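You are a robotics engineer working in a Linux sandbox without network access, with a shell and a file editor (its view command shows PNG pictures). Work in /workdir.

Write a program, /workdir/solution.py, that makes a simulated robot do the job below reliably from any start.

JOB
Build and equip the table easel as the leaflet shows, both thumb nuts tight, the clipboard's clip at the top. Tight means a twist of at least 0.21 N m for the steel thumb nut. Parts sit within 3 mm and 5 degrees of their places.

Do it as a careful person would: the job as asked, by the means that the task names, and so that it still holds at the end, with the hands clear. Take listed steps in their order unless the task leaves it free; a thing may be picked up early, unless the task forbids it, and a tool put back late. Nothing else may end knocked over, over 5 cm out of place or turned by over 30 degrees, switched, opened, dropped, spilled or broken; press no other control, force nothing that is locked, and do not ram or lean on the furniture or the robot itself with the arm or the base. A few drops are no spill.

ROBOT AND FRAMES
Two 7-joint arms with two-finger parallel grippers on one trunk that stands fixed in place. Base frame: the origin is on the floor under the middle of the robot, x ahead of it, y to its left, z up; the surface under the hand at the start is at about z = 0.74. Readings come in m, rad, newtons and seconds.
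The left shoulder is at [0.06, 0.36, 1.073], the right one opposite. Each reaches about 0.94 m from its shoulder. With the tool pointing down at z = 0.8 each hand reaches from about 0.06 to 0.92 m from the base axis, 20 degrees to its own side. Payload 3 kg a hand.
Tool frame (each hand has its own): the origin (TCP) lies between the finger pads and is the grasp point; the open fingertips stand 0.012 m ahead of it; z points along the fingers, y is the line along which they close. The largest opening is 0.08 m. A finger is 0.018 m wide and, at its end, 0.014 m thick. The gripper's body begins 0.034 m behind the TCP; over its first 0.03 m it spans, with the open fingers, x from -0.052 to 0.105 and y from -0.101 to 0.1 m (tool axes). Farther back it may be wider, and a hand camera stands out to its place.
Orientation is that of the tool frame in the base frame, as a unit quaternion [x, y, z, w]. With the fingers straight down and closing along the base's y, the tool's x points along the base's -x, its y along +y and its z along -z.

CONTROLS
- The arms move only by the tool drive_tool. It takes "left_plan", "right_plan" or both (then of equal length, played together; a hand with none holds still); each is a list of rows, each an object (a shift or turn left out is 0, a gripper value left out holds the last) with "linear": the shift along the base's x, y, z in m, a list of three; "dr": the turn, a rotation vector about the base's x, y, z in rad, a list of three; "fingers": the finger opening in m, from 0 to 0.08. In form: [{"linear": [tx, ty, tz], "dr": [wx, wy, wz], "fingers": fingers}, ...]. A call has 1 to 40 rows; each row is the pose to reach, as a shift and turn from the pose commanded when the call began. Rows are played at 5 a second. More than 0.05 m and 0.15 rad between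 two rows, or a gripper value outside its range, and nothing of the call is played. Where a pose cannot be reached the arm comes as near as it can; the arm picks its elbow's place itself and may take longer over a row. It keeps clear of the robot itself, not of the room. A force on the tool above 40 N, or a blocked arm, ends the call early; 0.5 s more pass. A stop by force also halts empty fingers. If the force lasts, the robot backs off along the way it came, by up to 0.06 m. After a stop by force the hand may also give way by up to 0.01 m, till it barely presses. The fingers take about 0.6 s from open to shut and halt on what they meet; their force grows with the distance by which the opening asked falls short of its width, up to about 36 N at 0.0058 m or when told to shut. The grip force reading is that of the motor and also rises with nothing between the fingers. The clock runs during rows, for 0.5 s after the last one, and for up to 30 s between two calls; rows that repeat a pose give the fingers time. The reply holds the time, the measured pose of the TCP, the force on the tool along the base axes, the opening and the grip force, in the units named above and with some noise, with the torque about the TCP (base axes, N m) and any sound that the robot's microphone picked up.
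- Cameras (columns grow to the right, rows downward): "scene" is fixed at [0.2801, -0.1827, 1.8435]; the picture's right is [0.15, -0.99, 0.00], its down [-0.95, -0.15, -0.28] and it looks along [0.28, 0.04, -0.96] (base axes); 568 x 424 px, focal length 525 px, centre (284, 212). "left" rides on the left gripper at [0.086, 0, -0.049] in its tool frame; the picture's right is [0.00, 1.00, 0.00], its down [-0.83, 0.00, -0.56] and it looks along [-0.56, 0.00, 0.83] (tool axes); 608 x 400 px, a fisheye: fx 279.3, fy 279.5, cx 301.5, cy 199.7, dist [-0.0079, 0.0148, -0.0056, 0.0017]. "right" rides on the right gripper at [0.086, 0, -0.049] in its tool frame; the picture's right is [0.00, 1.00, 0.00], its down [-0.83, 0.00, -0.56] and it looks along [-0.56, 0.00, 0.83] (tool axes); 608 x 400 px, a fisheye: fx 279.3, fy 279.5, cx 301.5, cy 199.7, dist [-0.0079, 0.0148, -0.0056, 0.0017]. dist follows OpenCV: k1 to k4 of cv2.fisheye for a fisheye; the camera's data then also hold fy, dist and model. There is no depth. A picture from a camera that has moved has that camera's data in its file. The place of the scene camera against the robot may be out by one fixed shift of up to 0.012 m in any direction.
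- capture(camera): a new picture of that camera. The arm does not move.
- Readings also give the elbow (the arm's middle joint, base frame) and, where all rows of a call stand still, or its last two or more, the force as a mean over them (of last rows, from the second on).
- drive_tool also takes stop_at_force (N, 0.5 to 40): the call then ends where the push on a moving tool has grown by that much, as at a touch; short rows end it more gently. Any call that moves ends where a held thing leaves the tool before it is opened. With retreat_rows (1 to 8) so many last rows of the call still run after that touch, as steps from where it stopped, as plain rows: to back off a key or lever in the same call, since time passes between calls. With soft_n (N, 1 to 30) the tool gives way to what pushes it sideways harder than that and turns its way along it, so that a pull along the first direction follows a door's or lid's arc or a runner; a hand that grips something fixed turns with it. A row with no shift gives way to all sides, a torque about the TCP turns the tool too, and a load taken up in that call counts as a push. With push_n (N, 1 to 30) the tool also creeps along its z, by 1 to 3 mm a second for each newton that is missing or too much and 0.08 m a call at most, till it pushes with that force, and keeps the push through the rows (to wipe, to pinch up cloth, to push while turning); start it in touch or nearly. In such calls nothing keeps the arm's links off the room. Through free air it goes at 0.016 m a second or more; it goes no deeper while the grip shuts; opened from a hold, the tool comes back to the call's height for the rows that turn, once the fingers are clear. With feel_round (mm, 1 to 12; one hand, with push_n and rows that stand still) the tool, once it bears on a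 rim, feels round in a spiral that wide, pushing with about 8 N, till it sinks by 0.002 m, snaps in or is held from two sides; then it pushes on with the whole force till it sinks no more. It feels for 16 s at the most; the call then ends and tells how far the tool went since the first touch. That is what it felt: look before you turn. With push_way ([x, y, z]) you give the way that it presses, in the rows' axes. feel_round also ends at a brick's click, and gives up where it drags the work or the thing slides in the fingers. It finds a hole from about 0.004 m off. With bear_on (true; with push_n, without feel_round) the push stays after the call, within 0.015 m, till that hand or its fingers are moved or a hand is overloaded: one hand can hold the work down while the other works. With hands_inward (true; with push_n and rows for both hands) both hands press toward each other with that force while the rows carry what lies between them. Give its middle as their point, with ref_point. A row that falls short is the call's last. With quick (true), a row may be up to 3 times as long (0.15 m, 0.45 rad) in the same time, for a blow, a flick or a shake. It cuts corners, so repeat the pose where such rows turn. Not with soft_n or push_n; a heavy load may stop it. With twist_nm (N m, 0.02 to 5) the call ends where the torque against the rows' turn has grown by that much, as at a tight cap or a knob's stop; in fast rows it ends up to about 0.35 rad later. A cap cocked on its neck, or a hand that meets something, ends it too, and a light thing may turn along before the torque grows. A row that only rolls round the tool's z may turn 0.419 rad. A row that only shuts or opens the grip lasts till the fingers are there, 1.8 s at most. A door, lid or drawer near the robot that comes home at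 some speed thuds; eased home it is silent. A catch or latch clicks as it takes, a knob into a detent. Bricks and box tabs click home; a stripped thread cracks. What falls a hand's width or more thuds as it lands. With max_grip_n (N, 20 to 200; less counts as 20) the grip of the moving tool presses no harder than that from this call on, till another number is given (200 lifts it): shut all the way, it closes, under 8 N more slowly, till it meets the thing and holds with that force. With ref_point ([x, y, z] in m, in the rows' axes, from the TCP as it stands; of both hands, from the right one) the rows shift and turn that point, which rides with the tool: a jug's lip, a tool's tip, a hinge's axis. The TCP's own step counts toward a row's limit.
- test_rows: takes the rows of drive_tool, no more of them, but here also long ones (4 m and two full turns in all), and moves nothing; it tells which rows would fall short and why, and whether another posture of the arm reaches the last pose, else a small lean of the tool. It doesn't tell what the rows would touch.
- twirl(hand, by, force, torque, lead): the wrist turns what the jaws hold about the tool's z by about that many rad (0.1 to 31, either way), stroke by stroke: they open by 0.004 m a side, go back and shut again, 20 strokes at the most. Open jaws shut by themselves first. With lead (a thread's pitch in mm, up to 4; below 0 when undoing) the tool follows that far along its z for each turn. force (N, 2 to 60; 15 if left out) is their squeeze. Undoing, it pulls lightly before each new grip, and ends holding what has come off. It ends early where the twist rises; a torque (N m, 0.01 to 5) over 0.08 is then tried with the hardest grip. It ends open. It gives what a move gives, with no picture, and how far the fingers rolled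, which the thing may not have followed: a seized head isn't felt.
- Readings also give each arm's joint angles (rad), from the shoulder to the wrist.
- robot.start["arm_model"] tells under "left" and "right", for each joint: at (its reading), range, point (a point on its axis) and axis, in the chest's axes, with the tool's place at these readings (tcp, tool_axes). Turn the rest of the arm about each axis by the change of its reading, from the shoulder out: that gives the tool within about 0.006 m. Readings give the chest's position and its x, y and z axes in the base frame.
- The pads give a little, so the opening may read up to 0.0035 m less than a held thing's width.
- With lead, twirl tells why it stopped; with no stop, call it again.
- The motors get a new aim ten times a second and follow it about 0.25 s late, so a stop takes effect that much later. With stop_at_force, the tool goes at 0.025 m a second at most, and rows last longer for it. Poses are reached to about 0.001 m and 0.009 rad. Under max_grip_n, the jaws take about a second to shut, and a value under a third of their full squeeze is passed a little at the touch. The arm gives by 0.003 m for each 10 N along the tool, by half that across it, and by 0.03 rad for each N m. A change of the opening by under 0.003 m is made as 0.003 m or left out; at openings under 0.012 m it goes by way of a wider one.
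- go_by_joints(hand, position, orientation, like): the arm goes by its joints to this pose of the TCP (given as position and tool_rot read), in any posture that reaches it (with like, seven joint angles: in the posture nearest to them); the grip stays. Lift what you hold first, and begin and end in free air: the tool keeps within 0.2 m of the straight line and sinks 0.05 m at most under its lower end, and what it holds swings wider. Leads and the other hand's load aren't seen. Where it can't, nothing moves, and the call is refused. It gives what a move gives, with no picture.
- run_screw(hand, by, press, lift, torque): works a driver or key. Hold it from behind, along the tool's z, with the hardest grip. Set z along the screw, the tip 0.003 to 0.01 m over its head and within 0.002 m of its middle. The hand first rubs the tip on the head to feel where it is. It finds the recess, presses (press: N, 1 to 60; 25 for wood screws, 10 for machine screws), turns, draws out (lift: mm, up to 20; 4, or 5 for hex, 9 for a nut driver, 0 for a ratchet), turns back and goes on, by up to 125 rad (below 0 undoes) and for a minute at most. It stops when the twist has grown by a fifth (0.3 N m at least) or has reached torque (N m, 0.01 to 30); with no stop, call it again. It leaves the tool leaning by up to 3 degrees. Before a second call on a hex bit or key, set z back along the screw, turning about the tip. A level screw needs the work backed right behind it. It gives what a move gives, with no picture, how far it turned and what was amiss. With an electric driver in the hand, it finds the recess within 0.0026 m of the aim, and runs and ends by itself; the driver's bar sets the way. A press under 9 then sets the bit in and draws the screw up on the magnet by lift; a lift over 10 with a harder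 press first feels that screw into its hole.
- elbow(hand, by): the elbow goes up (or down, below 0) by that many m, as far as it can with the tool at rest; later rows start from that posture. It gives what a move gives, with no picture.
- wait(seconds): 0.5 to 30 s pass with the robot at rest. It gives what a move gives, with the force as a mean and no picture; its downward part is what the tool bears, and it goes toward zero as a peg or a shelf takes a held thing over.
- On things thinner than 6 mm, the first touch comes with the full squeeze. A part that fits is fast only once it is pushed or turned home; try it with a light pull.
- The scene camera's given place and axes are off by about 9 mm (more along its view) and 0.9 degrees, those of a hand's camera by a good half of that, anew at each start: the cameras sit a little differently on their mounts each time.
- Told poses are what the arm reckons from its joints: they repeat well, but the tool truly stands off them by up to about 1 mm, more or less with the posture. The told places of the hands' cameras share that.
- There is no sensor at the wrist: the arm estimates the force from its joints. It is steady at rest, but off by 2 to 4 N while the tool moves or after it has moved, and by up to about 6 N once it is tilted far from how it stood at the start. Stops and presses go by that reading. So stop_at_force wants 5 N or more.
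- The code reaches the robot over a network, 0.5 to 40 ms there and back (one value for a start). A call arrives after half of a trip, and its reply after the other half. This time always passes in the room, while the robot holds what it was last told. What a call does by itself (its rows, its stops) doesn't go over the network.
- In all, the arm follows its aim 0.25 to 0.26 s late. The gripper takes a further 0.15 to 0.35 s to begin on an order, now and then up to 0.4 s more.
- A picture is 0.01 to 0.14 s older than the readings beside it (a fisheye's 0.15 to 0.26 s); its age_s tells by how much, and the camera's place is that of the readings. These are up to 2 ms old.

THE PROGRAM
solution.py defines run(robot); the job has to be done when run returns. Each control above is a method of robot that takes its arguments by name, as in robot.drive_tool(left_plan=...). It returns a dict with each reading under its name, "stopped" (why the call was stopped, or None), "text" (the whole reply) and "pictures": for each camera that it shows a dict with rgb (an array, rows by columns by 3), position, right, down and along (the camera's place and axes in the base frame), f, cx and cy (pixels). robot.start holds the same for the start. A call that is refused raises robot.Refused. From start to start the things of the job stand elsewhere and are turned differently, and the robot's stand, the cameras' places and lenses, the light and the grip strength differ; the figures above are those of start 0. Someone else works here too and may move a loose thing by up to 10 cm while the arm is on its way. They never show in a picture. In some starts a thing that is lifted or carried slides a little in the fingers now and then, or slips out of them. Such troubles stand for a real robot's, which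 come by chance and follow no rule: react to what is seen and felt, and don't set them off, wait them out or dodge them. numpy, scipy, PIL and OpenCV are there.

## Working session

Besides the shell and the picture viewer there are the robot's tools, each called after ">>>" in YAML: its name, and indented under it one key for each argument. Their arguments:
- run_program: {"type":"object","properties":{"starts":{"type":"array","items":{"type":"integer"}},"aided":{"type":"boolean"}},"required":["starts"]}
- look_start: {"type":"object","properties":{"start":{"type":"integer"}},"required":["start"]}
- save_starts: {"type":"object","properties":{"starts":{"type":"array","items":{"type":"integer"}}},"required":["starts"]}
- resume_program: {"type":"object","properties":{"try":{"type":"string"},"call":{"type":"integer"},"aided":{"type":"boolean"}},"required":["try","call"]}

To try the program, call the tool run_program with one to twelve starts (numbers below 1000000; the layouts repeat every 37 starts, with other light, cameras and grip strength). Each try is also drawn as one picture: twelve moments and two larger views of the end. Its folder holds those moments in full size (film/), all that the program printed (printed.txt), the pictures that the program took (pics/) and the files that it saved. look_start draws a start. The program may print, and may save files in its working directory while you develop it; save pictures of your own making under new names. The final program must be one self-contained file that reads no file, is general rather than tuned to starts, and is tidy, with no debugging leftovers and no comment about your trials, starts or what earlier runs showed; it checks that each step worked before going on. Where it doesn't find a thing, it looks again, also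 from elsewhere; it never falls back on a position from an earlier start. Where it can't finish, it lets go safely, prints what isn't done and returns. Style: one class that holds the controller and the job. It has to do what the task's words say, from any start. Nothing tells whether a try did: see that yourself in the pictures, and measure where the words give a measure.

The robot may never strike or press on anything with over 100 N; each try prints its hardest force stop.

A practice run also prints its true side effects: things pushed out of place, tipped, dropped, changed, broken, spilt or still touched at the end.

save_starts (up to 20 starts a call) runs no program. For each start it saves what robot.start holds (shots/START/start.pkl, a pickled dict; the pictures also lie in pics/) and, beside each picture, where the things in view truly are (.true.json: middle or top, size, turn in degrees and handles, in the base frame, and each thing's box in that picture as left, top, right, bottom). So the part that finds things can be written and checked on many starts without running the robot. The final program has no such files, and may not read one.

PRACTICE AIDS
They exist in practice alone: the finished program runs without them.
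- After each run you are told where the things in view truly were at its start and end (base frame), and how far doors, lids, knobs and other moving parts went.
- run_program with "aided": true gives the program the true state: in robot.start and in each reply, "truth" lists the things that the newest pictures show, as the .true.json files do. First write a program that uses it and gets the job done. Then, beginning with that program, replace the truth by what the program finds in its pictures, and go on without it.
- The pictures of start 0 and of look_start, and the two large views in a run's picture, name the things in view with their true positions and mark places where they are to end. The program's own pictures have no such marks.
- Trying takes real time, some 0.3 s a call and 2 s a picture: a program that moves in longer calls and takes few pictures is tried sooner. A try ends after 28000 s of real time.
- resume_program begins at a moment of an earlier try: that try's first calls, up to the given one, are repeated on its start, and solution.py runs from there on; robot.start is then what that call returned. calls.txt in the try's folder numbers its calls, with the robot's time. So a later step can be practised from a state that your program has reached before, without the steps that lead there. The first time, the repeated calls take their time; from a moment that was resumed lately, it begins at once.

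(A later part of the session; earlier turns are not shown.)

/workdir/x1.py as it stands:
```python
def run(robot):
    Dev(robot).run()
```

```bash
cd /workdir && diff -r src_bak12 src; cat build.py
```

```text
diff -r src_bak12/e_control.py src/e_control.py
18c18
<         self.searched, self.astray, self.restored = [], [], []
---
>         self.searched, self.astray, self.restored, self.missed = [], [], [], []
diff -r src_bak12/f_handle.py src/f_handle.py
12a13,17
>     def failures_at(self, tools):
>         """How often the fingers have already failed at about these tool poses."""
>         spots, across = tools[..., :3, 3], tools[..., :3, 1]
>         return sum((norm(spots - T[:3, 3], axis=-1) < 0.012) & (np.abs(across @ T[:3, 1]) > 0.94) for T in self.missed)
> 
32c37
<             total += np.array([grip.cost for grip in table]) + 0.1 * arm.parked
---
>             total += np.array([grip.cost for grip in table]) + 0.1 * arm.parked + 1.5 * self.failures_at(tools[0])
140c145
<         """Makes sure that a loose thing lies where it is thought to be; else it counts as lost."""
---
>         """Makes sure that a loose thing lies where it is thought to be, with a second look if need be; else it counts as lost."""
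142,146c147,151
<         if len(visible_edges(view, SHAPES[thing.kind], thing.T, self.in_view(thing))) < 25:
<             view = self.look_at(apply(thing.T, middle_of(thing.kind)), 0.16, [arm])
<         if not self.measure_thing(thing, [view]):
<             self.forget(thing)
<             raise RuntimeError(f"the {thing.kind} isn't where it was")
---
>         if len(visible_edges(view, SHAPES[thing.kind], thing.T, self.in_view(thing))) < 25 or not self.measure_thing(thing, [view]):
>             view = self.look_at(apply(thing.T, middle_of(thing.kind)), 0.16 if thing.kind in ROUND else 0.22, [arm])
>             if not self.measure_thing(thing, [view], least=0.72):
>                 self.forget(thing)
>                 raise RuntimeError(f"the {thing.kind} isn't where it was")
238a244
>             self.missed.append(goal)
336c342
<         The clipboard comes down a little short of the lip and is slid against it.
---
>         The clipboard comes down a little short of the lip and is slid against it; seen from the side it seems a little too far off.
339c345
<         aside = place(x={"clipboard": 2.5, "cheek": -0.8}.get(joint.kind, 0))
---
>         aside = place(*{"clipboard": (2.5, -0.9 * plan.grip.T[1, 0]), "cheek": (-0.8, 0)}.get(joint.kind, (0, 0)))
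350c356
<                 self.go(arm, self.aim(arm, seat @ shift(x=-0.5 * MM)), stride=MM)
---
>                 self.go(arm, self.aim(arm, seat @ aside @ shift(x=-3 * MM)), stride=MM)
diff -r src_bak12/g_arrange.py src/g_arrange.py
95a96
>         holds = list(self.holds_through(thing, holds, [shift(z=-MM)])) or holds
119c120,121
<         costs = [strain(arm, np.array(stages) @ thing.T @ hold.T).max() + 0.3 * hold.cost for arm, hold in holds]
---
>         costs = [strain(arm, np.array(stages) @ thing.T @ hold.T).max() + 0.3 * hold.cost + self.failures_at(thing.T @ hold.T)
>                  for arm, hold in holds]
135c137
<         self.go(arm, start, pose(way) @ start, stride=4 * MM)
---
>         self.go(arm, start, pose(way) @ start, stride=4 * MM, stop_at_force=25)
140a143
>         self.missed.append(thing.T @ hold.T)
diff -r src_bak12/h_job.py src/h_job.py
38c38,39
<         if joint.kind in ("slat", CUPS[0]) and self.restored.count(joint.kind) < 2 and self.plate_offset(self.stand) > 3 * MM:
---
>         allowed = {"slat": 2 * MM, CUPS[0]: 3 * MM}.get(joint.kind, np.inf)
>         if self.plate_offset(self.stand) > allowed and self.restored.count(joint.kind) < 2:
import sys,glob,base64
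fs=sorted(glob.glob('/workdir/src/*.py')); src=''
for f in fs:
    t=open(f).read().rstrip()+'\n'
    src+=t if not src else ('\n' if t.startswith('    ') else '\n\n')+t
if len(sys.argv)==1:
    src=src.replace('    def trace(self, *items):\n        pass\n\n','')
    src=''.join(l for l in src.splitlines(True) if not l.lstrip().startswith('self.trace('))
    assert 'trace(' not in src.replace('trace_long',''), 'trace left'
for f in sys.argv[1:]:
    if f.endswith('.pkl'): src+='\nSTATE=%r\n'%base64.b64encode(open(f,'rb').read()).decode()
    else: src+=open(f).read()
open('/workdir/solution.py','w').write(src); compile(src,'solution.py','exec'); print(src.count('\n'),'lines')
```

```bash
cd /workdir && python build.py && python lint.py; awk 'length>140{print FILENAME": "FNR": "length}' solution.py; cp solution.py cand_v2.py; cp final_v1.py solution.py; cat dry.py | head -40; cat src/f_handle.py
```

```text
2372 lines
unused top ['run']
unused methods []
unknown self. set()
unused put_away {'spot'}
import sys,traceback
from fake import *
VERB='-v' in sys.argv
class Dry(EaselJob):
    def drive(s,arm,poses,fingers=None,**o):
        arm.joints=np.zeros(7)
        arm.parked=False
        for A,B in zip([arm.tool]+poses,poses):
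            if norm((A-B)[:3,3])>0.0501 or norm(untwist(A@inv(B))[3:])>0.1501: s.log.append(f'BIGROW {sys._getframe(1).f_code.co_name} {mm(inv(A)@B)}')
        st=max(posture(arm,T).stretch for T in poses)
        if st>0.714: s.log.append(f'REACH {st:.3f} {sys._getframe(2).f_code.co_name}')
        s.t+=len(poses)*0.2+0.6; arm.aimed=arm.tool=poses[-1]
        if fingers is not None: arm.opening=fingers or s.expect
        if arm.load: arm.load.T=arm.tool@arm.load.in_hand
    def grasp(s,plan): s.expect=plan.grip.width; s.log.append(f'{plan.thing.kind[:4]}:{plan.arm.name[0]}') if VERB else 0; r=super().grasp(plan); s.expect=0; return r
    def check_place(s,thing,arm): s.lay(thing,thing.T)
    def look(s,arm): return Record(T=arm.tool@arm.mount,tool=arm.tool)
    def measure_easel(s,*a): s.set_plate(s.plate)
    def persist(s,a,b,c=2): super().persist(a,b,c+2)
    def measure_load(s,*a,**k): pass
    def measure_thing(s,*a,**k): return True
    def ease_in(s,joint,arm,seat): s.go(arm,s.aim(arm,seat)); return True
    def find_missing(s):
        for t in s.lost: s.things.append(t); s.lay(t,s.rest)
        s.lost=[]
    def inspect(s): s.checked=True
    def trace(s,tag,*a):
        if tag in('shelve',): s.log.append(f'shelve {a[0]} {a[1][0]} {a[2][:3].round().astype(int)}'+(f' tilt {a[2][3:].round()}' if norm(a[2][3:5])>5 else '')); s.rest=a[4]
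        if tag=='handover': s.log.append(f'handover {a}')
        if tag=='drag': s.log.append(f'drag {a[0]} {a[1][0]} {(a[2][:2]*1000).round()}')
        if tag=='handle': s.log.append(f'by {a[0][0]} {a[1][:3].round().astype(int)} {a[2]}')
        if tag=='DONE' and s.mounted(a[0]): pickle.dump({k:v for k,v in s.__dict__.items() if k!='robot'},open(f'/workdir/v/dry_{s.i}.pkl','wb'))
        if tag=='way': s.log.append(f'PLATE {a[1][[0,1,5]]}')
        if tag=='stroke' and (a[1]<16 or VERB): s.log.append(f'stroke {a[0][0]} {a[1]}')
        if tag=='DONE' and VERB: print(f'  {a[0]} t={s.t:.0f} cpu={time.process_time()-s.c0:.0f}',s.log); s.log.clear()
def dry(i,resume=False):
    j=fake(i); j.__class__=Dry; j.log=[]; j.t=0; j.ready=True; j.expect=0; j.robot.Refused=KeyError; j.i=i
    if resume:
        j.__dict__.update(pickle.load(open(f'/workdir/v/dry_{i}.pkl','rb')))
        for t in j.things:
    # ------------------------------------------------------------ planning

    def jaws_for(self, arm, T, width, solids):
        """The widest useful opening with which the hand can come in to a grip, even a little too low; or None."""
        def free(spare, low=0.0):
            return all(leeway(arm, shift(z=-low) @ T @ shift(z=-back), width + spare, solids) >= 0 for back in (0, 0.012, 0.03))

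        if not free(4 * MM):
            return None
        lows = (0, 2.5 * MM) if free(4 * MM, 2.5 * MM) else (0,)
        return width + next((spare for spare in (16 * MM, 10 * MM, 6 * MM) if all(free(spare, low) for low in lows)), 4 * MM)

    def failures_at(self, tools):
        """How often the fingers have already failed at about these tool poses."""
        spots, across = tools[..., :3, 3], tools[..., :3, 1]
        return sum((norm(spots - T[:3, 3], axis=-1) < 0.012) & (np.abs(across @ T[:3, 1]) > 0.94) for T in self.missed)

    def plan(self, thing, goal, start=None, arms=None, without=(), beside=()):
        """The easiest way for one hand to take a thing and set it down at a goal, or None.

        With a start the thing is taken as lying there, beside some more solids.  If it is in a hand, that grip is kept.
        A peg is held so that the camera looks down on its hole.
        """
        holder = next((arm for arm in self.arms if arm.load is thing and start is None), None)
        table = [Record(T=inv(thing.in_hand), width=holder.opening, cost=0)] if holder else GRIPS[thing.kind]
        if thing.kind == "peg" and goal[2, 2] > 0.9:
            table = [grip for grip in table if apply(grip.T, CAMERA)[2] > 25 * MM]
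        if not table:
            return None
        poses = np.array([thing.T if start is None else start] + [goal @ S for S in alike(thing.kind)])
        tools = shift(z=1.5 * MM if holder else 0) @ poses[:, None] @ np.array([grip.T for grip in table])
        slant = np.arccos(-tools[..., 2, 2].clip(-1, 1))
        solids, options, known = self.solids(thing, *without), [], {}
        for arm in [holder] if holder else arms or self.arms:
            effort = strain(arm, tools) + strain(arm, shift(z=0.04) @ tools) + np.where(slant < 69 * DEG, 0.5 * slant ** 2, np.inf)
            total = effort[1:] + (0.1 * norm(tools[1:] - tools[0], axis=(2, 3)) if holder else effort[0])
            total += np.array([grip.cost for grip in table]) + 0.1 * arm.parked + 1.5 * self.failures_at(tools[0])
            options += [(total[i, g], arm, i + 1, g) for i, g in np.argwhere(np.isfinite(total))]

        def jaws(arm, i, g):
            key = arm.name, (tools[i, g].round(5) + 0.0).tobytes()
            if key not in known:
                around = solids + moved(poses[i], SHAPES[thing.kind].solids) * (not holder) + ([] if i else list(beside))
                known[key] = self.jaws_for(arm, tools[i, g], table[g].width, around)
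            return known[key]

        for cost, arm, i, g in sorted(options, key=lambda option: option[0]):
            opening = holder.opening if holder else jaws(arm, 0, g)
            if opening and jaws(arm, i, g):
                return Record(cost=cost, thing=thing, arm=arm, grip=table[g], goal=poses[i], jaws=opening, release=jaws(arm, i, g))
        return None

    def fitting(self, thing, seat, start=None, **terms):
        """A plan that ends in a seat, for which a strip has to be held near its middle; or None."""
        plan = self.plan(thing, seat, start, **terms)
        return plan if plan and abs(plan.grip.T[1, 3]) < 0.055 else None

    # ------------------------------------------------------------ measuring

    def in_view(self, *without):
        """All that can hide something from a camera."""
        held = [arm.load for arm in self.arms if arm.load and not any(arm.load is thing for thing in without)]
        return self.solids(*without) + [s for thing in held for s in moved(thing.T, SHAPES[thing.kind].solids)]

    def mounted(self, *names):
        """The parts that are in their joints: all, or those of the joints named."""
        return [thing for thing in self.things if thing.joint and (not names or thing.joint.name in names)]

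    def doubt_all(self):
        """Marks for a check all parts that merely lie on the easel and aren't covered by the clipboard."""
        covered = ("middle slat", "top slat") if self.mounted("clipboard") else ()
        self.doubted = [thing for thing in self.mounted() if thing.joint.hosts and thing.joint.name not in covered]

    def set_plate(self, T):
        self.plate = T
        for thing in self.things:
            if thing.seat is not None:
                thing.T = T @ thing.seat

    def measure_easel(self, view, span=0.015):
        """Corrects the pose of the plate with all that is on it, if the view shows enough of them.

        If it has been pushed it is looked for within the span.
        """
        parts = self.mounted()
        easel = joined((np.eye(4), PLATE), *((thing.seat, SHAPES[thing.kind]) for thing in parts))
        others = [s for s in self.in_view(*parts) if min(norm(s.middle - apply(self.plate, own.middle)) for own in PLATE.solids) > 1e-6]
        if len(visible_edges(view, easel, self.plate, others)) < 120:
            return
        flat, spread = shift(z=self.stand[2, 3] - self.plate[2, 3]) @ levelled(self.plate), (2, 2, 0.8, 0.2, 0.2, 0.7)
        found = fit([view], easel, self.plate, spread, others, (6, 4, 2.5, 1.5), prior=flat)
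        if found.support < 0.62:
            pivot = view.tool[:3, 3] if span < 0.02 else flat[:3, 3]
            poses = [about(pivot, turn(z=a)) @ flat for a in steps(10 + 100 * span, 1) * DEG]
            poses = search([view], easel, poses, grid(*[steps(span, max(1.5 * MM, span / 24))] * 2, [0]), others, 2)
            found = max(found, best_fit([view], easel, poses, spread, others, (5, 3, 2, 1.5)), key=lambda result: result.support)
        self.trace("easel", view, easel, found, self.plate, others)
        if found.support < 0.43:
            self.astray.append(view.T[:3, 2])
            raise RuntimeError("the easel isn't seen where it was")
        if self.plate_offset(found.T) > 0.015:
            self.doubt_all()
        self.astray = []
        self.set_plate(found.T)

    def measure_load(self, arm, view, fresh=False):
        """Corrects the pose of a held part.

        One picture can't tell a shift sideways from one downward.  A part that is fresh in the fingers may be
        a little off sideways; else it is taken to have sunk between the pads, unless many edges plainly say otherwise.
        """
        thing = arm.load
        frame = arm.tool @ turn(y=np.arctan2(-arm.tool[2, 0], -arm.tool[2, 2]))
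        model, others = joined((inv(frame) @ thing.T, SHAPES[thing.kind])), self.in_view(thing)
        caught, sunk, loose = (0.6, 0.15, 0.12, 0.25, 0.35, 0.3), (0.15, 0.15, 1, 0.25, 0.35, 0.3), (2, 0.5, 1, 0.5, 3, 0.5)
        for spread in [caught] * fresh + [sunk]:
            found = fit([view], model, frame, spread, others, (4, 2.5, 1.5))
            if norm((found.T - frame)[:3, 3]) < 1.3 * MM:
                break
        down = grid([0], [0], np.arange(0.001, 0.012, 0.0005))
        anywhere = grid(steps(0.016, 0.001), [0], np.arange(-0.004, 0.016, 0.001))
        doubtful = found.support < 0.8 or norm((found.T - frame)[:3, 3]) > 0.9 * MM
        for angles, shifts, spread, reach, misses in (([0], down, sunk, 3, 6), ([0], np.zeros((1, 3)), loose, 6, 10),
                                                      (steps(30, 3) * DEG, anywhere, loose, 3, 10)):
            if doubtful and (found.misses >= misses or found.support < 0.5):
                poses = search([view], model, [frame @ turn(y=a) for a in angles], shifts @ frame[:3, :3].T, others, keep=5)
                slid = best_fit([view], model, poses, spread, others, (reach, 4, 2.5, 1.5))
                found = slid if slid.support > found.support + 0.06 and slid.count > max(found.count, 12) else found
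        self.trace("load", view, model, found, frame, others)
        if found.support < 0.5:
            raise RuntimeError(f"the {thing.kind} isn't seen in the hand")
        thing.T = found.T @ inv(frame) @ thing.T
        thing.in_hand = inv(arm.tool) @ thing.T

    def measure_thing(self, thing, views, spread=(3, 3, 0.7, 0.7, 0.7, 2), reaches=(6, 4, 2.5, 1.5), least=0.6):
        """Corrects the pose of a thing.  Tells whether it was seen."""
        found = fit(views, SHAPES[thing.kind], thing.T, spread, self.in_view(thing), reaches)
        self.trace(thing.kind, views[0], SHAPES[thing.kind], found, thing.T, self.in_view(thing))
        seen = found.support > least and found.count > 5
        if seen:
            thing.T = found.T
        return seen

    def check_place(self, thing, arm):
        """Makes sure that a loose thing lies where it is thought to be, with a second look if need be; else it counts as lost."""
        view = self.look(arm)
        if len(visible_edges(view, SHAPES[thing.kind], thing.T, self.in_view(thing))) < 25 or not self.measure_thing(thing, [view]):
            view = self.look_at(apply(thing.T, middle_of(thing.kind)), 0.16 if thing.kind in ROUND else 0.22, [arm])
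            if not self.measure_thing(thing, [view], least=0.72):
                self.forget(thing)
                raise RuntimeError(f"the {thing.kind} isn't where it was")
        self.lay(thing, thing.T)

    def seat_of(self, joint, like=None):
        """Where a joint's part belongs, given where its hosts are; of the equal poses the one most like that given."""
        seat = self.plate @ joint.seat
        hosts = self.mounted(*joint.hosts) if joint.hosts else []
        if hosts:
            offsets, pins = [], []
            for host in hosts:
                nominal = min((self.plate @ host.joint.seat @ S for S in alike(host.kind)), key=lambda T: norm(T - host.T))
                pins.append((0, host.joint.seat[1, 3], 0))
                offsets.append(apply(inv(seat) @ host.T @ inv(nominal) @ seat, pins[-1]) - pins[-1])
            yaw = (offsets[-1][0] - offsets[0][0]) / (pins[0][1] - pins[-1][1]) if len(hosts) > 1 else 0
            seat = seat @ pose(np.mean(offsets, 0)) @ turn(z=yaw)
        if like is not None and joint.kind in ROUND:
            return seat @ turn(z=yaw_of(inv(seat) @ like))
        return seat if like is None else min((seat @ S for S in alike(joint.kind)), key=lambda T: norm(T - like))

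    def measure_seat(self, joint, view):
        """Corrects the poses of the easel and of the parts that carry a joint."""
        self.measure_easel(view)
        for host in self.mounted(*joint.hosts) if joint.hosts else []:
            if self.measure_thing(host, [view], (0.6, 0.6, 0.3, 0.5, 0.2, 0.3), (4, 2.5, 1.5), 0.48):
                host.seat = inv(self.plate) @ host.T
            elif joint.kind == "peg":
                self.doubted.append(host)
                raise RuntimeError(f"the {host.joint.name} isn't seen in its place")

    def measure_joint(self, joint, arm):
        """Measures the held part and, unless that hides it, its seat in the same picture.  Gives the seat."""
        view = self.look(arm)
        if joint.kind != "clipboard":
            self.measure_seat(joint, view)
        self.measure_load(arm, view)
        return self.seat_of(joint, arm.load.T)

    def misfit(self, thing, joint):
        """How far a part is from its seat, as a share of what is allowed."""
        error = untwist(inv(self.seat_of(joint, thing.T)) @ thing.T)
        self.trace("sits", error)
        if joint.kind == "nut":
            error[2] = max(0, error[2] - 3.5 * MM) if error[2] > 0 else min(0, error[2] + joint.seat[2, 3] - NUT_SEAT)
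        return max(norm(error[:3]) / (2.4 * MM), norm(error[3:]) / (4 * DEG))

    def sits_well(self, thing, joint, views):
        """Whether the views show a part in its joint."""
        spread = (1, 1, 1, 1, 1, 1) if len(views) == 1 else (2, 2, 2, 3, 3, 2)
        return self.measure_thing(thing, views, spread) and self.misfit(thing, joint) < 1

    def verify(self, thing, joint, views):
        """Checks that a part is in its joint, with up to two closer looks; else it counts as lost, with all that it carries."""
        expected = thing.T
        for looks in range(3):
            if views and self.sits_well(thing, joint, views):
                seat = inv(self.plate) @ self.seat_of(joint, thing.T)
                thing.joint, thing.seat = joint, thing.seat if joint.name in self.tight else seat
                return self.set_plate(self.plate)
            if looks < 2:
                thing.T, reach = expected, 0.16 if thing.kind in ROUND else 0.24
                middle = apply(expected, middle_of(thing.kind))
                views = [self.look_at(middle, reach, unlike=[view.T[:3, 2] for view in views])] + views[:looks]
                self.measure_easel(views[0])
        for other in [thing] + [other for other in self.mounted() if joint.name in other.joint.hosts]:
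            self.forget(other)
        raise RuntimeError(f"the {joint.name} doesn't sit in its place")

    def trace(self, *items):
        pass

    # ------------------------------------------------------------ handling

    def creep(self, arm, goal, force=6, stride=1.5 * MM):
        """Goes slowly to a pose.  Tells whether something stopped the hand."""
        return bool(self.go(arm, goal, stride=stride, rest=2, stop_at_force=force))

    def approach(self, arm, thing, hold, opening):
        """Brings a hand before a hold on a loose thing and measures the thing anew."""
        self.travel(arm, thing.T @ hold @ shift(z=-0.035), opening)
        before = arm.tool
        self.check_place(thing, arm)
        if arm.tool is not before:
            self.travel(arm, thing.T @ hold @ shift(z=-0.035), opening)

    def grasp(self, plan):
        """Closes a hand on the thing before it.  Tells whether it has it; if not, the hand has drawn back."""
        arm, grip, thing = plan.arm, plan.grip, plan.thing
        goal = thing.T @ grip.T
        self.go(arm, goal @ shift(z=-0.028), rest=1)
        blocked = self.creep(arm, goal, 8, 5 * MM) and norm((arm.tool - goal)[:3, 3]) > 2 * MM
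        if not blocked:
            self.set_fingers(arm, 0, max_grip_n=grip.force)
        if blocked or not -4.5 * MM < arm.opening - grip.width < 3 * MM:
            self.missed.append(goal)
            self.release(arm, plan.jaws)
            return False
        thing.in_hand = inv(arm.tool) @ thing.T
        thing.in_hand[1, 3] = inv(grip.T)[1, 3]
        arm.load, thing.seat, thing.width, thing.tries = thing, None, arm.opening, 0
        return True

    def pick(self, plan):
        """Takes a thing and lifts it; if it slides far in the fingers meanwhile, it is put back."""
        arm, thing = plan.arm, plan.thing
        self.approach(arm, thing, plan.grip.T, plan.jaws)
        if not self.grasp(plan):
            self.forget(thing)
            raise RuntimeError(f"the {thing.kind} wasn't caught")
        caught, out = thing.in_hand, thing.T[:3, 2] if thing.T[2, 2] > 0.9 else UP
        self.go(arm, pose(0.018 * out) @ arm.tool, stride=6 * MM, rest=3)
        self.measure_load(arm, self.look(arm), fresh=True)
        if norm((thing.in_hand @ inv(caught))[:3, 3]) > 5.5 * MM:
            self.creep(arm, pose((thing.origin - thing.T)[:3, 3]) @ arm.tool)
            self.release(arm, plan.jaws)
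            self.lay(thing, thing.origin)
            raise RuntimeError(f"the {thing.kind} slid in the fingers")

    def aim(self, arm, goal):
        """The tool's pose that puts its load at a goal."""
        return goal @ inv(arm.load.in_hand)

    def release(self, arm, opening):
        arm.load = None
        self.set_fingers(arm, opening)
        self.go(arm, arm.tool @ shift(z=-0.035), stride=0.012, rest=3)

    def set_down(self, plan):
        """Takes a thing to a free spot.  If it is let go at a tilt it has to be found anew."""
        arm, thing = plan.arm, plan.thing
        if not arm.load:
            self.pick(plan)
            plan = self.plan(thing, plan.goal) or plan
        self.travel(arm, self.aim(arm, shift(z=0.016 + SAG.get(thing.kind, 0)) @ plan.goal))
        self.measure_load(arm, self.look(arm))
        if thing.kind == "cheek":
            self.press_in(arm, plan.goal)
        else:
            self.go(arm, self.aim(arm, shift(z=0.008) @ plan.goal), stride=5 * MM, rest=1)
            self.creep(arm, self.aim(arm, plan.goal))
        self.release(arm, plan.release)
        self.lay(thing, plan.goal)
        if plan.goal[2, 2] < 0.99:
            self.forget(thing)
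        else:
            self.check_place(thing, arm)

    def hover(self, joint, arm, above):
        """Brings the held part to a pose given in its seat's frame, measuring both anew after each move.  Gives the seat."""
        for _ in range(5):
            seat = self.measure_joint(joint, arm)
            error = untwist(inv(seat @ above) @ arm.load.T)
            self.trace("error", error)
            if norm(error[:2]) < 0.55 * MM and norm(error[3:]) < 0.7 * DEG and -1.5 * MM < error[2] < 4 * MM:
                break
            if norm(error[3:]) > 5 * DEG and not self.plan(arm.load, seat):
                raise RuntimeError(f"the {joint.kind} has turned in the fingers")
            self.go(arm, self.aim(arm, seat @ above), stride=5 * MM, rest=3)
        return seat

    def press_in(self, arm, seat):
        """Lowers the held part into its seat; where it catches on the rim it is felt in."""
        for force in (6, 9):
            self.creep(arm, self.aim(arm, seat @ shift(z=-MM)), force)
            self.trace("after", untwist(inv(seat) @ arm.load.T), arm.force)
            if (inv(seat) @ arm.load.T)[2, 3] < 1.8 * MM:
                return
        self.drive(arm, [arm.aimed] * 2, push_n=8, push_way=(-seat[:3, 2]).tolist(), feel_round=3)
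        self.trace("felt", untwist(inv(seat) @ arm.load.T), self.robot.last["text"][-300:], arm.force)

    def ease_in(self, joint, arm, seat):
        """Lowers a peg step by step, as the slat's free end bears no force.  Gives up as soon as the hand lags or the slat tips."""
        slat = self.mounted(*joint.hosts)[0]
        fulcrum = seat @ place(0, -np.sign(joint.seat[1, 3]) * 31, -1)
        model, supports = joined((inv(fulcrum) @ slat.T, SHAPES[slat.kind])), []
        for depth in np.array([-0.6, 0.4, 1.4, 2.4, 3.6, 4.9, 6.2, 7.4, 8.4]) * MM:
            self.go(arm, self.aim(arm, seat @ shift(z=joint.entry - depth)), stride=1.5 * MM, rest=3)
            view, others = self.look(arm), self.in_view(slat)
            found = best_fit([view], model, [fulcrum @ turn(x=a) for a in steps(3, 1.5) * DEG], (0.5, 0.5, 0.15, 2, 0.2, 0.3), others)
            self.trace("tip", view, model, found, fulcrum, others)
            self.trace("step", untwist(inv(seat) @ arm.load.T), arm.force)
            supports.append(found.support)
            lags = depth < 8 * MM and (inv(seat) @ arm.load.T)[2, 3] > joint.entry - depth + MM
            if lags or found.support < max(0.4, supports[0] - 0.22) or abs(untwist(inv(fulcrum) @ found.T)[3]) > 1.3 * DEG:
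                self.go(arm, pose((depth + 4 * MM) * seat[:3, 2]) @ arm.tool, stride=MM, rest=3)
                return False
        return True

    def insert(self, joint, plan):
        """Puts the held part into its seat.

        Further tries with a peg are shifted along the line of sight, where the picture tells least.
        The clipboard comes down a little short of the lip and is slid against it; seen from the side it seems a little too far off.
        """
        arm, thing = plan.arm, plan.thing
        aside = place(*{"clipboard": (2.5, -0.9 * plan.grip.T[1, 0]), "cheek": (-0.8, 0)}.get(joint.kind, (0, 0)))
        above = aside @ shift(z=joint.entry + 4 * MM)
        self.travel(arm, self.aim(arm, plan.goal @ above @ shift(z=3 * MM + SAG.get(thing.kind, 0))))
        for offset in np.array([0, 0, 1, -1, 2, -2]) * MM:
            seat = self.hover(joint, arm, above)
            if joint.kind == "peg":
                if self.ease_in(joint, arm, pose(offset * np.cross(arm.tool[:3, 1], -seat[:3, 2])) @ seat):
                    return seat
                continue
            self.press_in(arm, seat @ aside)
            if joint.kind == "clipboard":
                self.go(arm, self.aim(arm, seat @ aside @ shift(x=-3 * MM)), stride=MM)
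            seat = self.measure_joint(joint, arm)
            error = untwist(inv(seat) @ thing.T)
            self.trace("seated", error)
            if error[2] < (3.5 if joint.kind == "nut" else 2.2) * MM and norm(error[:2]) < 2.5 * MM and norm(error[3:]) < 3 * DEG:
                return seat
            self.go(arm, self.aim(arm, seat @ above @ shift(*error[:2], 2 * MM)), stride=4 * MM, rest=3)
        raise RuntimeError(f"the {joint.name} didn't go into its seat")

    def mount(self, joint, plan):
        """Puts a part into its joint and checks that it sits there."""
        arm, thing = plan.arm, plan.thing
        if not arm.load:
            if joint.kind == "clipboard":
                self.travel(arm, plan.goal @ plan.grip.T @ shift(z=-0.05), OPEN)
                view = self.look(arm)
                self.measure_seat(joint, view)
                for part in self.mounted():
                    if part.joint.hosts:
                        self.verify(part, part.joint, [view])
            self.pick(plan)
            plan = self.fitting(thing, self.seat_of(joint))
            if not plan:
                raise RuntimeError(f"the {thing.kind} doesn't lie well in the fingers")
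        seat = self.insert(joint, plan)
        self.release(arm, plan.release)
        self.lay(thing, seat)
        views = [] if joint.kind == "clipboard" else [self.look(arm)]
        for view in views:
            self.measure_easel(view)
        self.verify(thing, joint, views)
        for slat in self.mounted(*joint.hosts) if joint.kind == "peg" else []:
            self.verify(slat, slat.joint, views)

    # ------------------------------------------------------------ the nuts

    def stroke(self, arm, axis, solids):
        """The best run of tool poses, in the frame of a nut on an axis, through which a hand can turn it clockwise."""
        best = None
        for lean in (0, 5, -5, 10, -10):
            tools = np.array([place(yaw=-a) @ shift(z=NUT_GRIP) @ turn(y=lean * DEG) @ DOWN for a in np.arange(0, 720, 7.5)])
            effort = strain(arm, axis @ tools)
            able = [np.isfinite(e) and leeway(arm, axis @ T, 36 * MM, solids) >= -MM for e, T in zip(effort[:48], tools)] * 2
            for first in range(48):
                count = (able[first:first + 23] + [False]).index(False)
                if count >= 8:
                    cost = 30 / count + effort[first:first + count].mean() + (lean / 7) ** 2
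                    if not best or cost < best.cost:
                        best = Record(cost=cost, arm=arm, tools=tools[first:first + count])
        return best

    def tighten(self, nut):
        """Runs a nut down its stud stroke by stroke.

        It is tight once it stands on its washer and three strokes in a row have at once met a twist well
        above the one asked for, with a harder one to follow, or once the pads have slipped round it for two turns.
        """
        stud = nut.joint.seat[:2, 3]
        plans = [self.stroke(arm, self.plate @ shift(*stud, NUT_SEAT), self.solids(nut)) for arm in self.arms]
        if not any(plans):
            raise RuntimeError(f"no hand can turn the {nut.joint.name}")
        plan = min(filter(None, plans), key=lambda plan: plan.cost)
        arm, height, firm, slipped, axis = plan.arm, nut.seat[2, 3], 0, 0.0, None
        self.trace("stroke", arm.name, len(plan.tools), mm(plan.tools[0] @ DOWN))
        self.travel(arm, self.plate @ shift(*stud, height + 0.02) @ plan.tools[0], 36 * MM)
        for _ in range(70):
            view = self.look(arm)
            self.measure_easel(view)
            if not self.measure_thing(nut, [view], (0.3, 0.3, 0.7 if axis is not None else 2, 0.1, 0.1, 0), (5, 3, 2, 1.5)):
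                self.release(arm, 36 * MM)
                self.doubted.append(nut)
                raise RuntimeError(f"the {nut.joint.name} isn't seen on its stud")
            height = np.clip((inv(self.plate) @ nut.T)[2, 3], NUT_SEAT, STUD_TOP * MM)
            nut.seat = shift(*stud, height)
            if height < NUT_SEAT + 1.5 * MM and (firm > 3 or slipped > 4 * np.pi):
                break
            if axis is None or norm(apply(self.plate, (*stud, 0))[:2] - axis[:2, 3]) > 2 * MM:
                axis = self.plate @ shift(*stud) if axis is None else pose(apply(self.plate, (*stud, 0)), axis[:3, :3])
                self.go(arm, axis @ shift(z=height) @ plan.tools[0], stride=5 * MM)
            self.set_fingers(arm, 0, max_grip_n=200)
            start = heading_of(arm, arm.tool)
            rows = [axis @ shift(z=max(NUT_SEAT, height - 0.5 * MM) - 0.02 * i * PITCH) @ T for i, T in enumerate(plan.tools[1:])]
            stopped = self.drive(arm, rows[:7] if firm else rows, twist_nm=(0.3, 0.3, 0.42, 0.55)[firm % 4])
            turned = start - heading_of(arm, arm.tool)
            self.trace("turned", round(turned, 2), round(height / MM, 1), arm.moment[2], bool(stopped), firm, round(slipped, 1))
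            firm = firm % 4 + 1 if firm == 3 or stopped and turned < 0.8 else 0
            slipped += turned * (height < NUT_SEAT + 0.7 * MM)
            self.drive(arm, [arm.aimed] * 2, 36 * MM)
            nut.seat = shift(*stud, max(NUT_SEAT, height - PITCH * turned / (2 * np.pi)))
            self.go(arm, axis @ shift(z=nut.seat[2, 3]) @ plan.tools[0], rest=3)
        else:
            raise RuntimeError(f"the {nut.joint.name} didn't get tight")
        self.tight.add(nut.joint.name)
        self.go(arm, shift(z=0.03) @ arm.tool, stride=0.01, rest=3)
```

```bash
cd /workdir && head -20 fake.py; tail -15 dry.py; python build.py devfoot.py x1.py && (timeout 560 python dry.py 9 > v/d9.txt 2>&1 & timeout 560 python dry.py 21 > v/d21.txt 2>&1; wait); tail -c 1500 v/d9.txt; tail -c 1500 v/d21.txt; cp final_v1.py solution.py
```

```text
import glob,time,pickle
exec(compile('\n\n'.join(open(f).read().rstrip()+'\n' for f in sorted(glob.glob('/workdir/src/*.py'))),'all','exec'))
from tab import truth
np.set_printoptions(precision=2,suppress=True,linewidth=200)
def mm(T): return np.r_[T[:3,3]*1000, untwist(T)[3:]/DEG].round(1)
NAMES={'washer':'washer','nut':'nut','peg':'peg','tape':'tape','yellow':'yellow cup','blue':'blue cup'}
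def fake(i):
    st=pickle.load(open(f'/workdir/shots/{i}/start.pkl','rb'))
    j=EaselJob(Record(start=st)); T=truth(i); le=[t for t in T if 'ledge' in t['name']][0]
    j.stand=j.plate=pose(np.array(le['centre'])-[.105,.277,.008])
    j.things=[Record(kind=k,T=j.stand@A,seat=None, joint=None) for k,A in RACKED+[('leaflet',place(165,-70))]]
    for t in T:
        for k,kind in NAMES.items():
            if k in t['name']:
                c=np.array(t['centre']); l=apply(inv(j.stand),c)
                R=turn(y=-t['tilt']*DEG) if l[0]<-0.205 or t['tilt']>80 else turn(x=-t['tilt']*DEG)
                if kind=='peg' and t['tilt']>80: R=turn(y=np.pi/2)
                if kind=='nut' and i==9: R=turn(z=39*DEG)@R
                j.things.append(Record(kind=kind)); j.lay(j.things[-1],pose(c)@R@pose(-middle_of(kind)))
    return j
        if tag=='stroke' and (a[1]<16 or VERB): s.log.append(f'stroke {a[0][0]} {a[1]}')
        if tag=='DONE' and VERB: print(f'  {a[0]} t={s.t:.0f} cpu={time.process_time()-s.c0:.0f}',s.log); s.log.clear()
def dry(i,resume=False):
    j=fake(i); j.__class__=Dry; j.log=[]; j.t=0; j.ready=True; j.expect=0; j.robot.Refused=KeyError; j.i=i
    if resume:
        j.__dict__.update(pickle.load(open(f'/workdir/v/dry_{i}.pkl','rb')))
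        for t in j.things:
            if t.joint: t.joint=next(x for x in JOINTS if x.name==t.joint.name)
    j.c0=time.process_time(); return j
for i in map(int,[a for a in sys.argv[1:] if a.isdigit()]):
    j=dry(i,'-r' in sys.argv)
    print(i,mm(j.plate)[:2],flush=True)
    try: j.run()
    except Exception: traceback.print_exc()
    print(f'   t={j.t:.0f} cpu={time.process_time()-j.c0:.0f}','; '.join(j.log),flush=True)
2504 lines
9 [675. -77.]
The easel is built and equipped.
   t=950 cpu=182 shelve nut l [-172  -73  -13] tilt [ 0. 24.  0.]
21 [825.  23.]
The easel is built and equipped.
   t=1297 cpu=206 PLATE [-80. -30.  40.]; shelve peg r [-199 -104  -16]; shelve washer l [-97  45   0]; shelve nut l [-94  96   0]; by r [ -40 -164    4] 0.18; PLATE [-120.   15.   60.]; shelve washer r [-148   50    0]; shelve tape l [-143  228  -16]; by r [ 10 -70  57] 0.051; shelve washer r [-158  -33    0]; PLATE [0. 0. 0.]; by l [10 70 57] 0.077; drag slat l [-20.   0.]; drag ledge l [-79.   0.]; PLATE [-35.  -55.   -2.5]; by r [ -40 -164    5] 0.066; shelve tape l [-179   48  -16]; PLATE [0. 0. 0.]; by r [ -40 -164    5] 0.066; shelve yellow cup l [-169   46  -16]; shelve blue cup l [-169   46  -16]
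```

```bash
cd /workdir && python build.py && cmp solution.py cand_v2.py && cp -r src src_bak13 && echo ok
```

```text
2372 lines
ok
```

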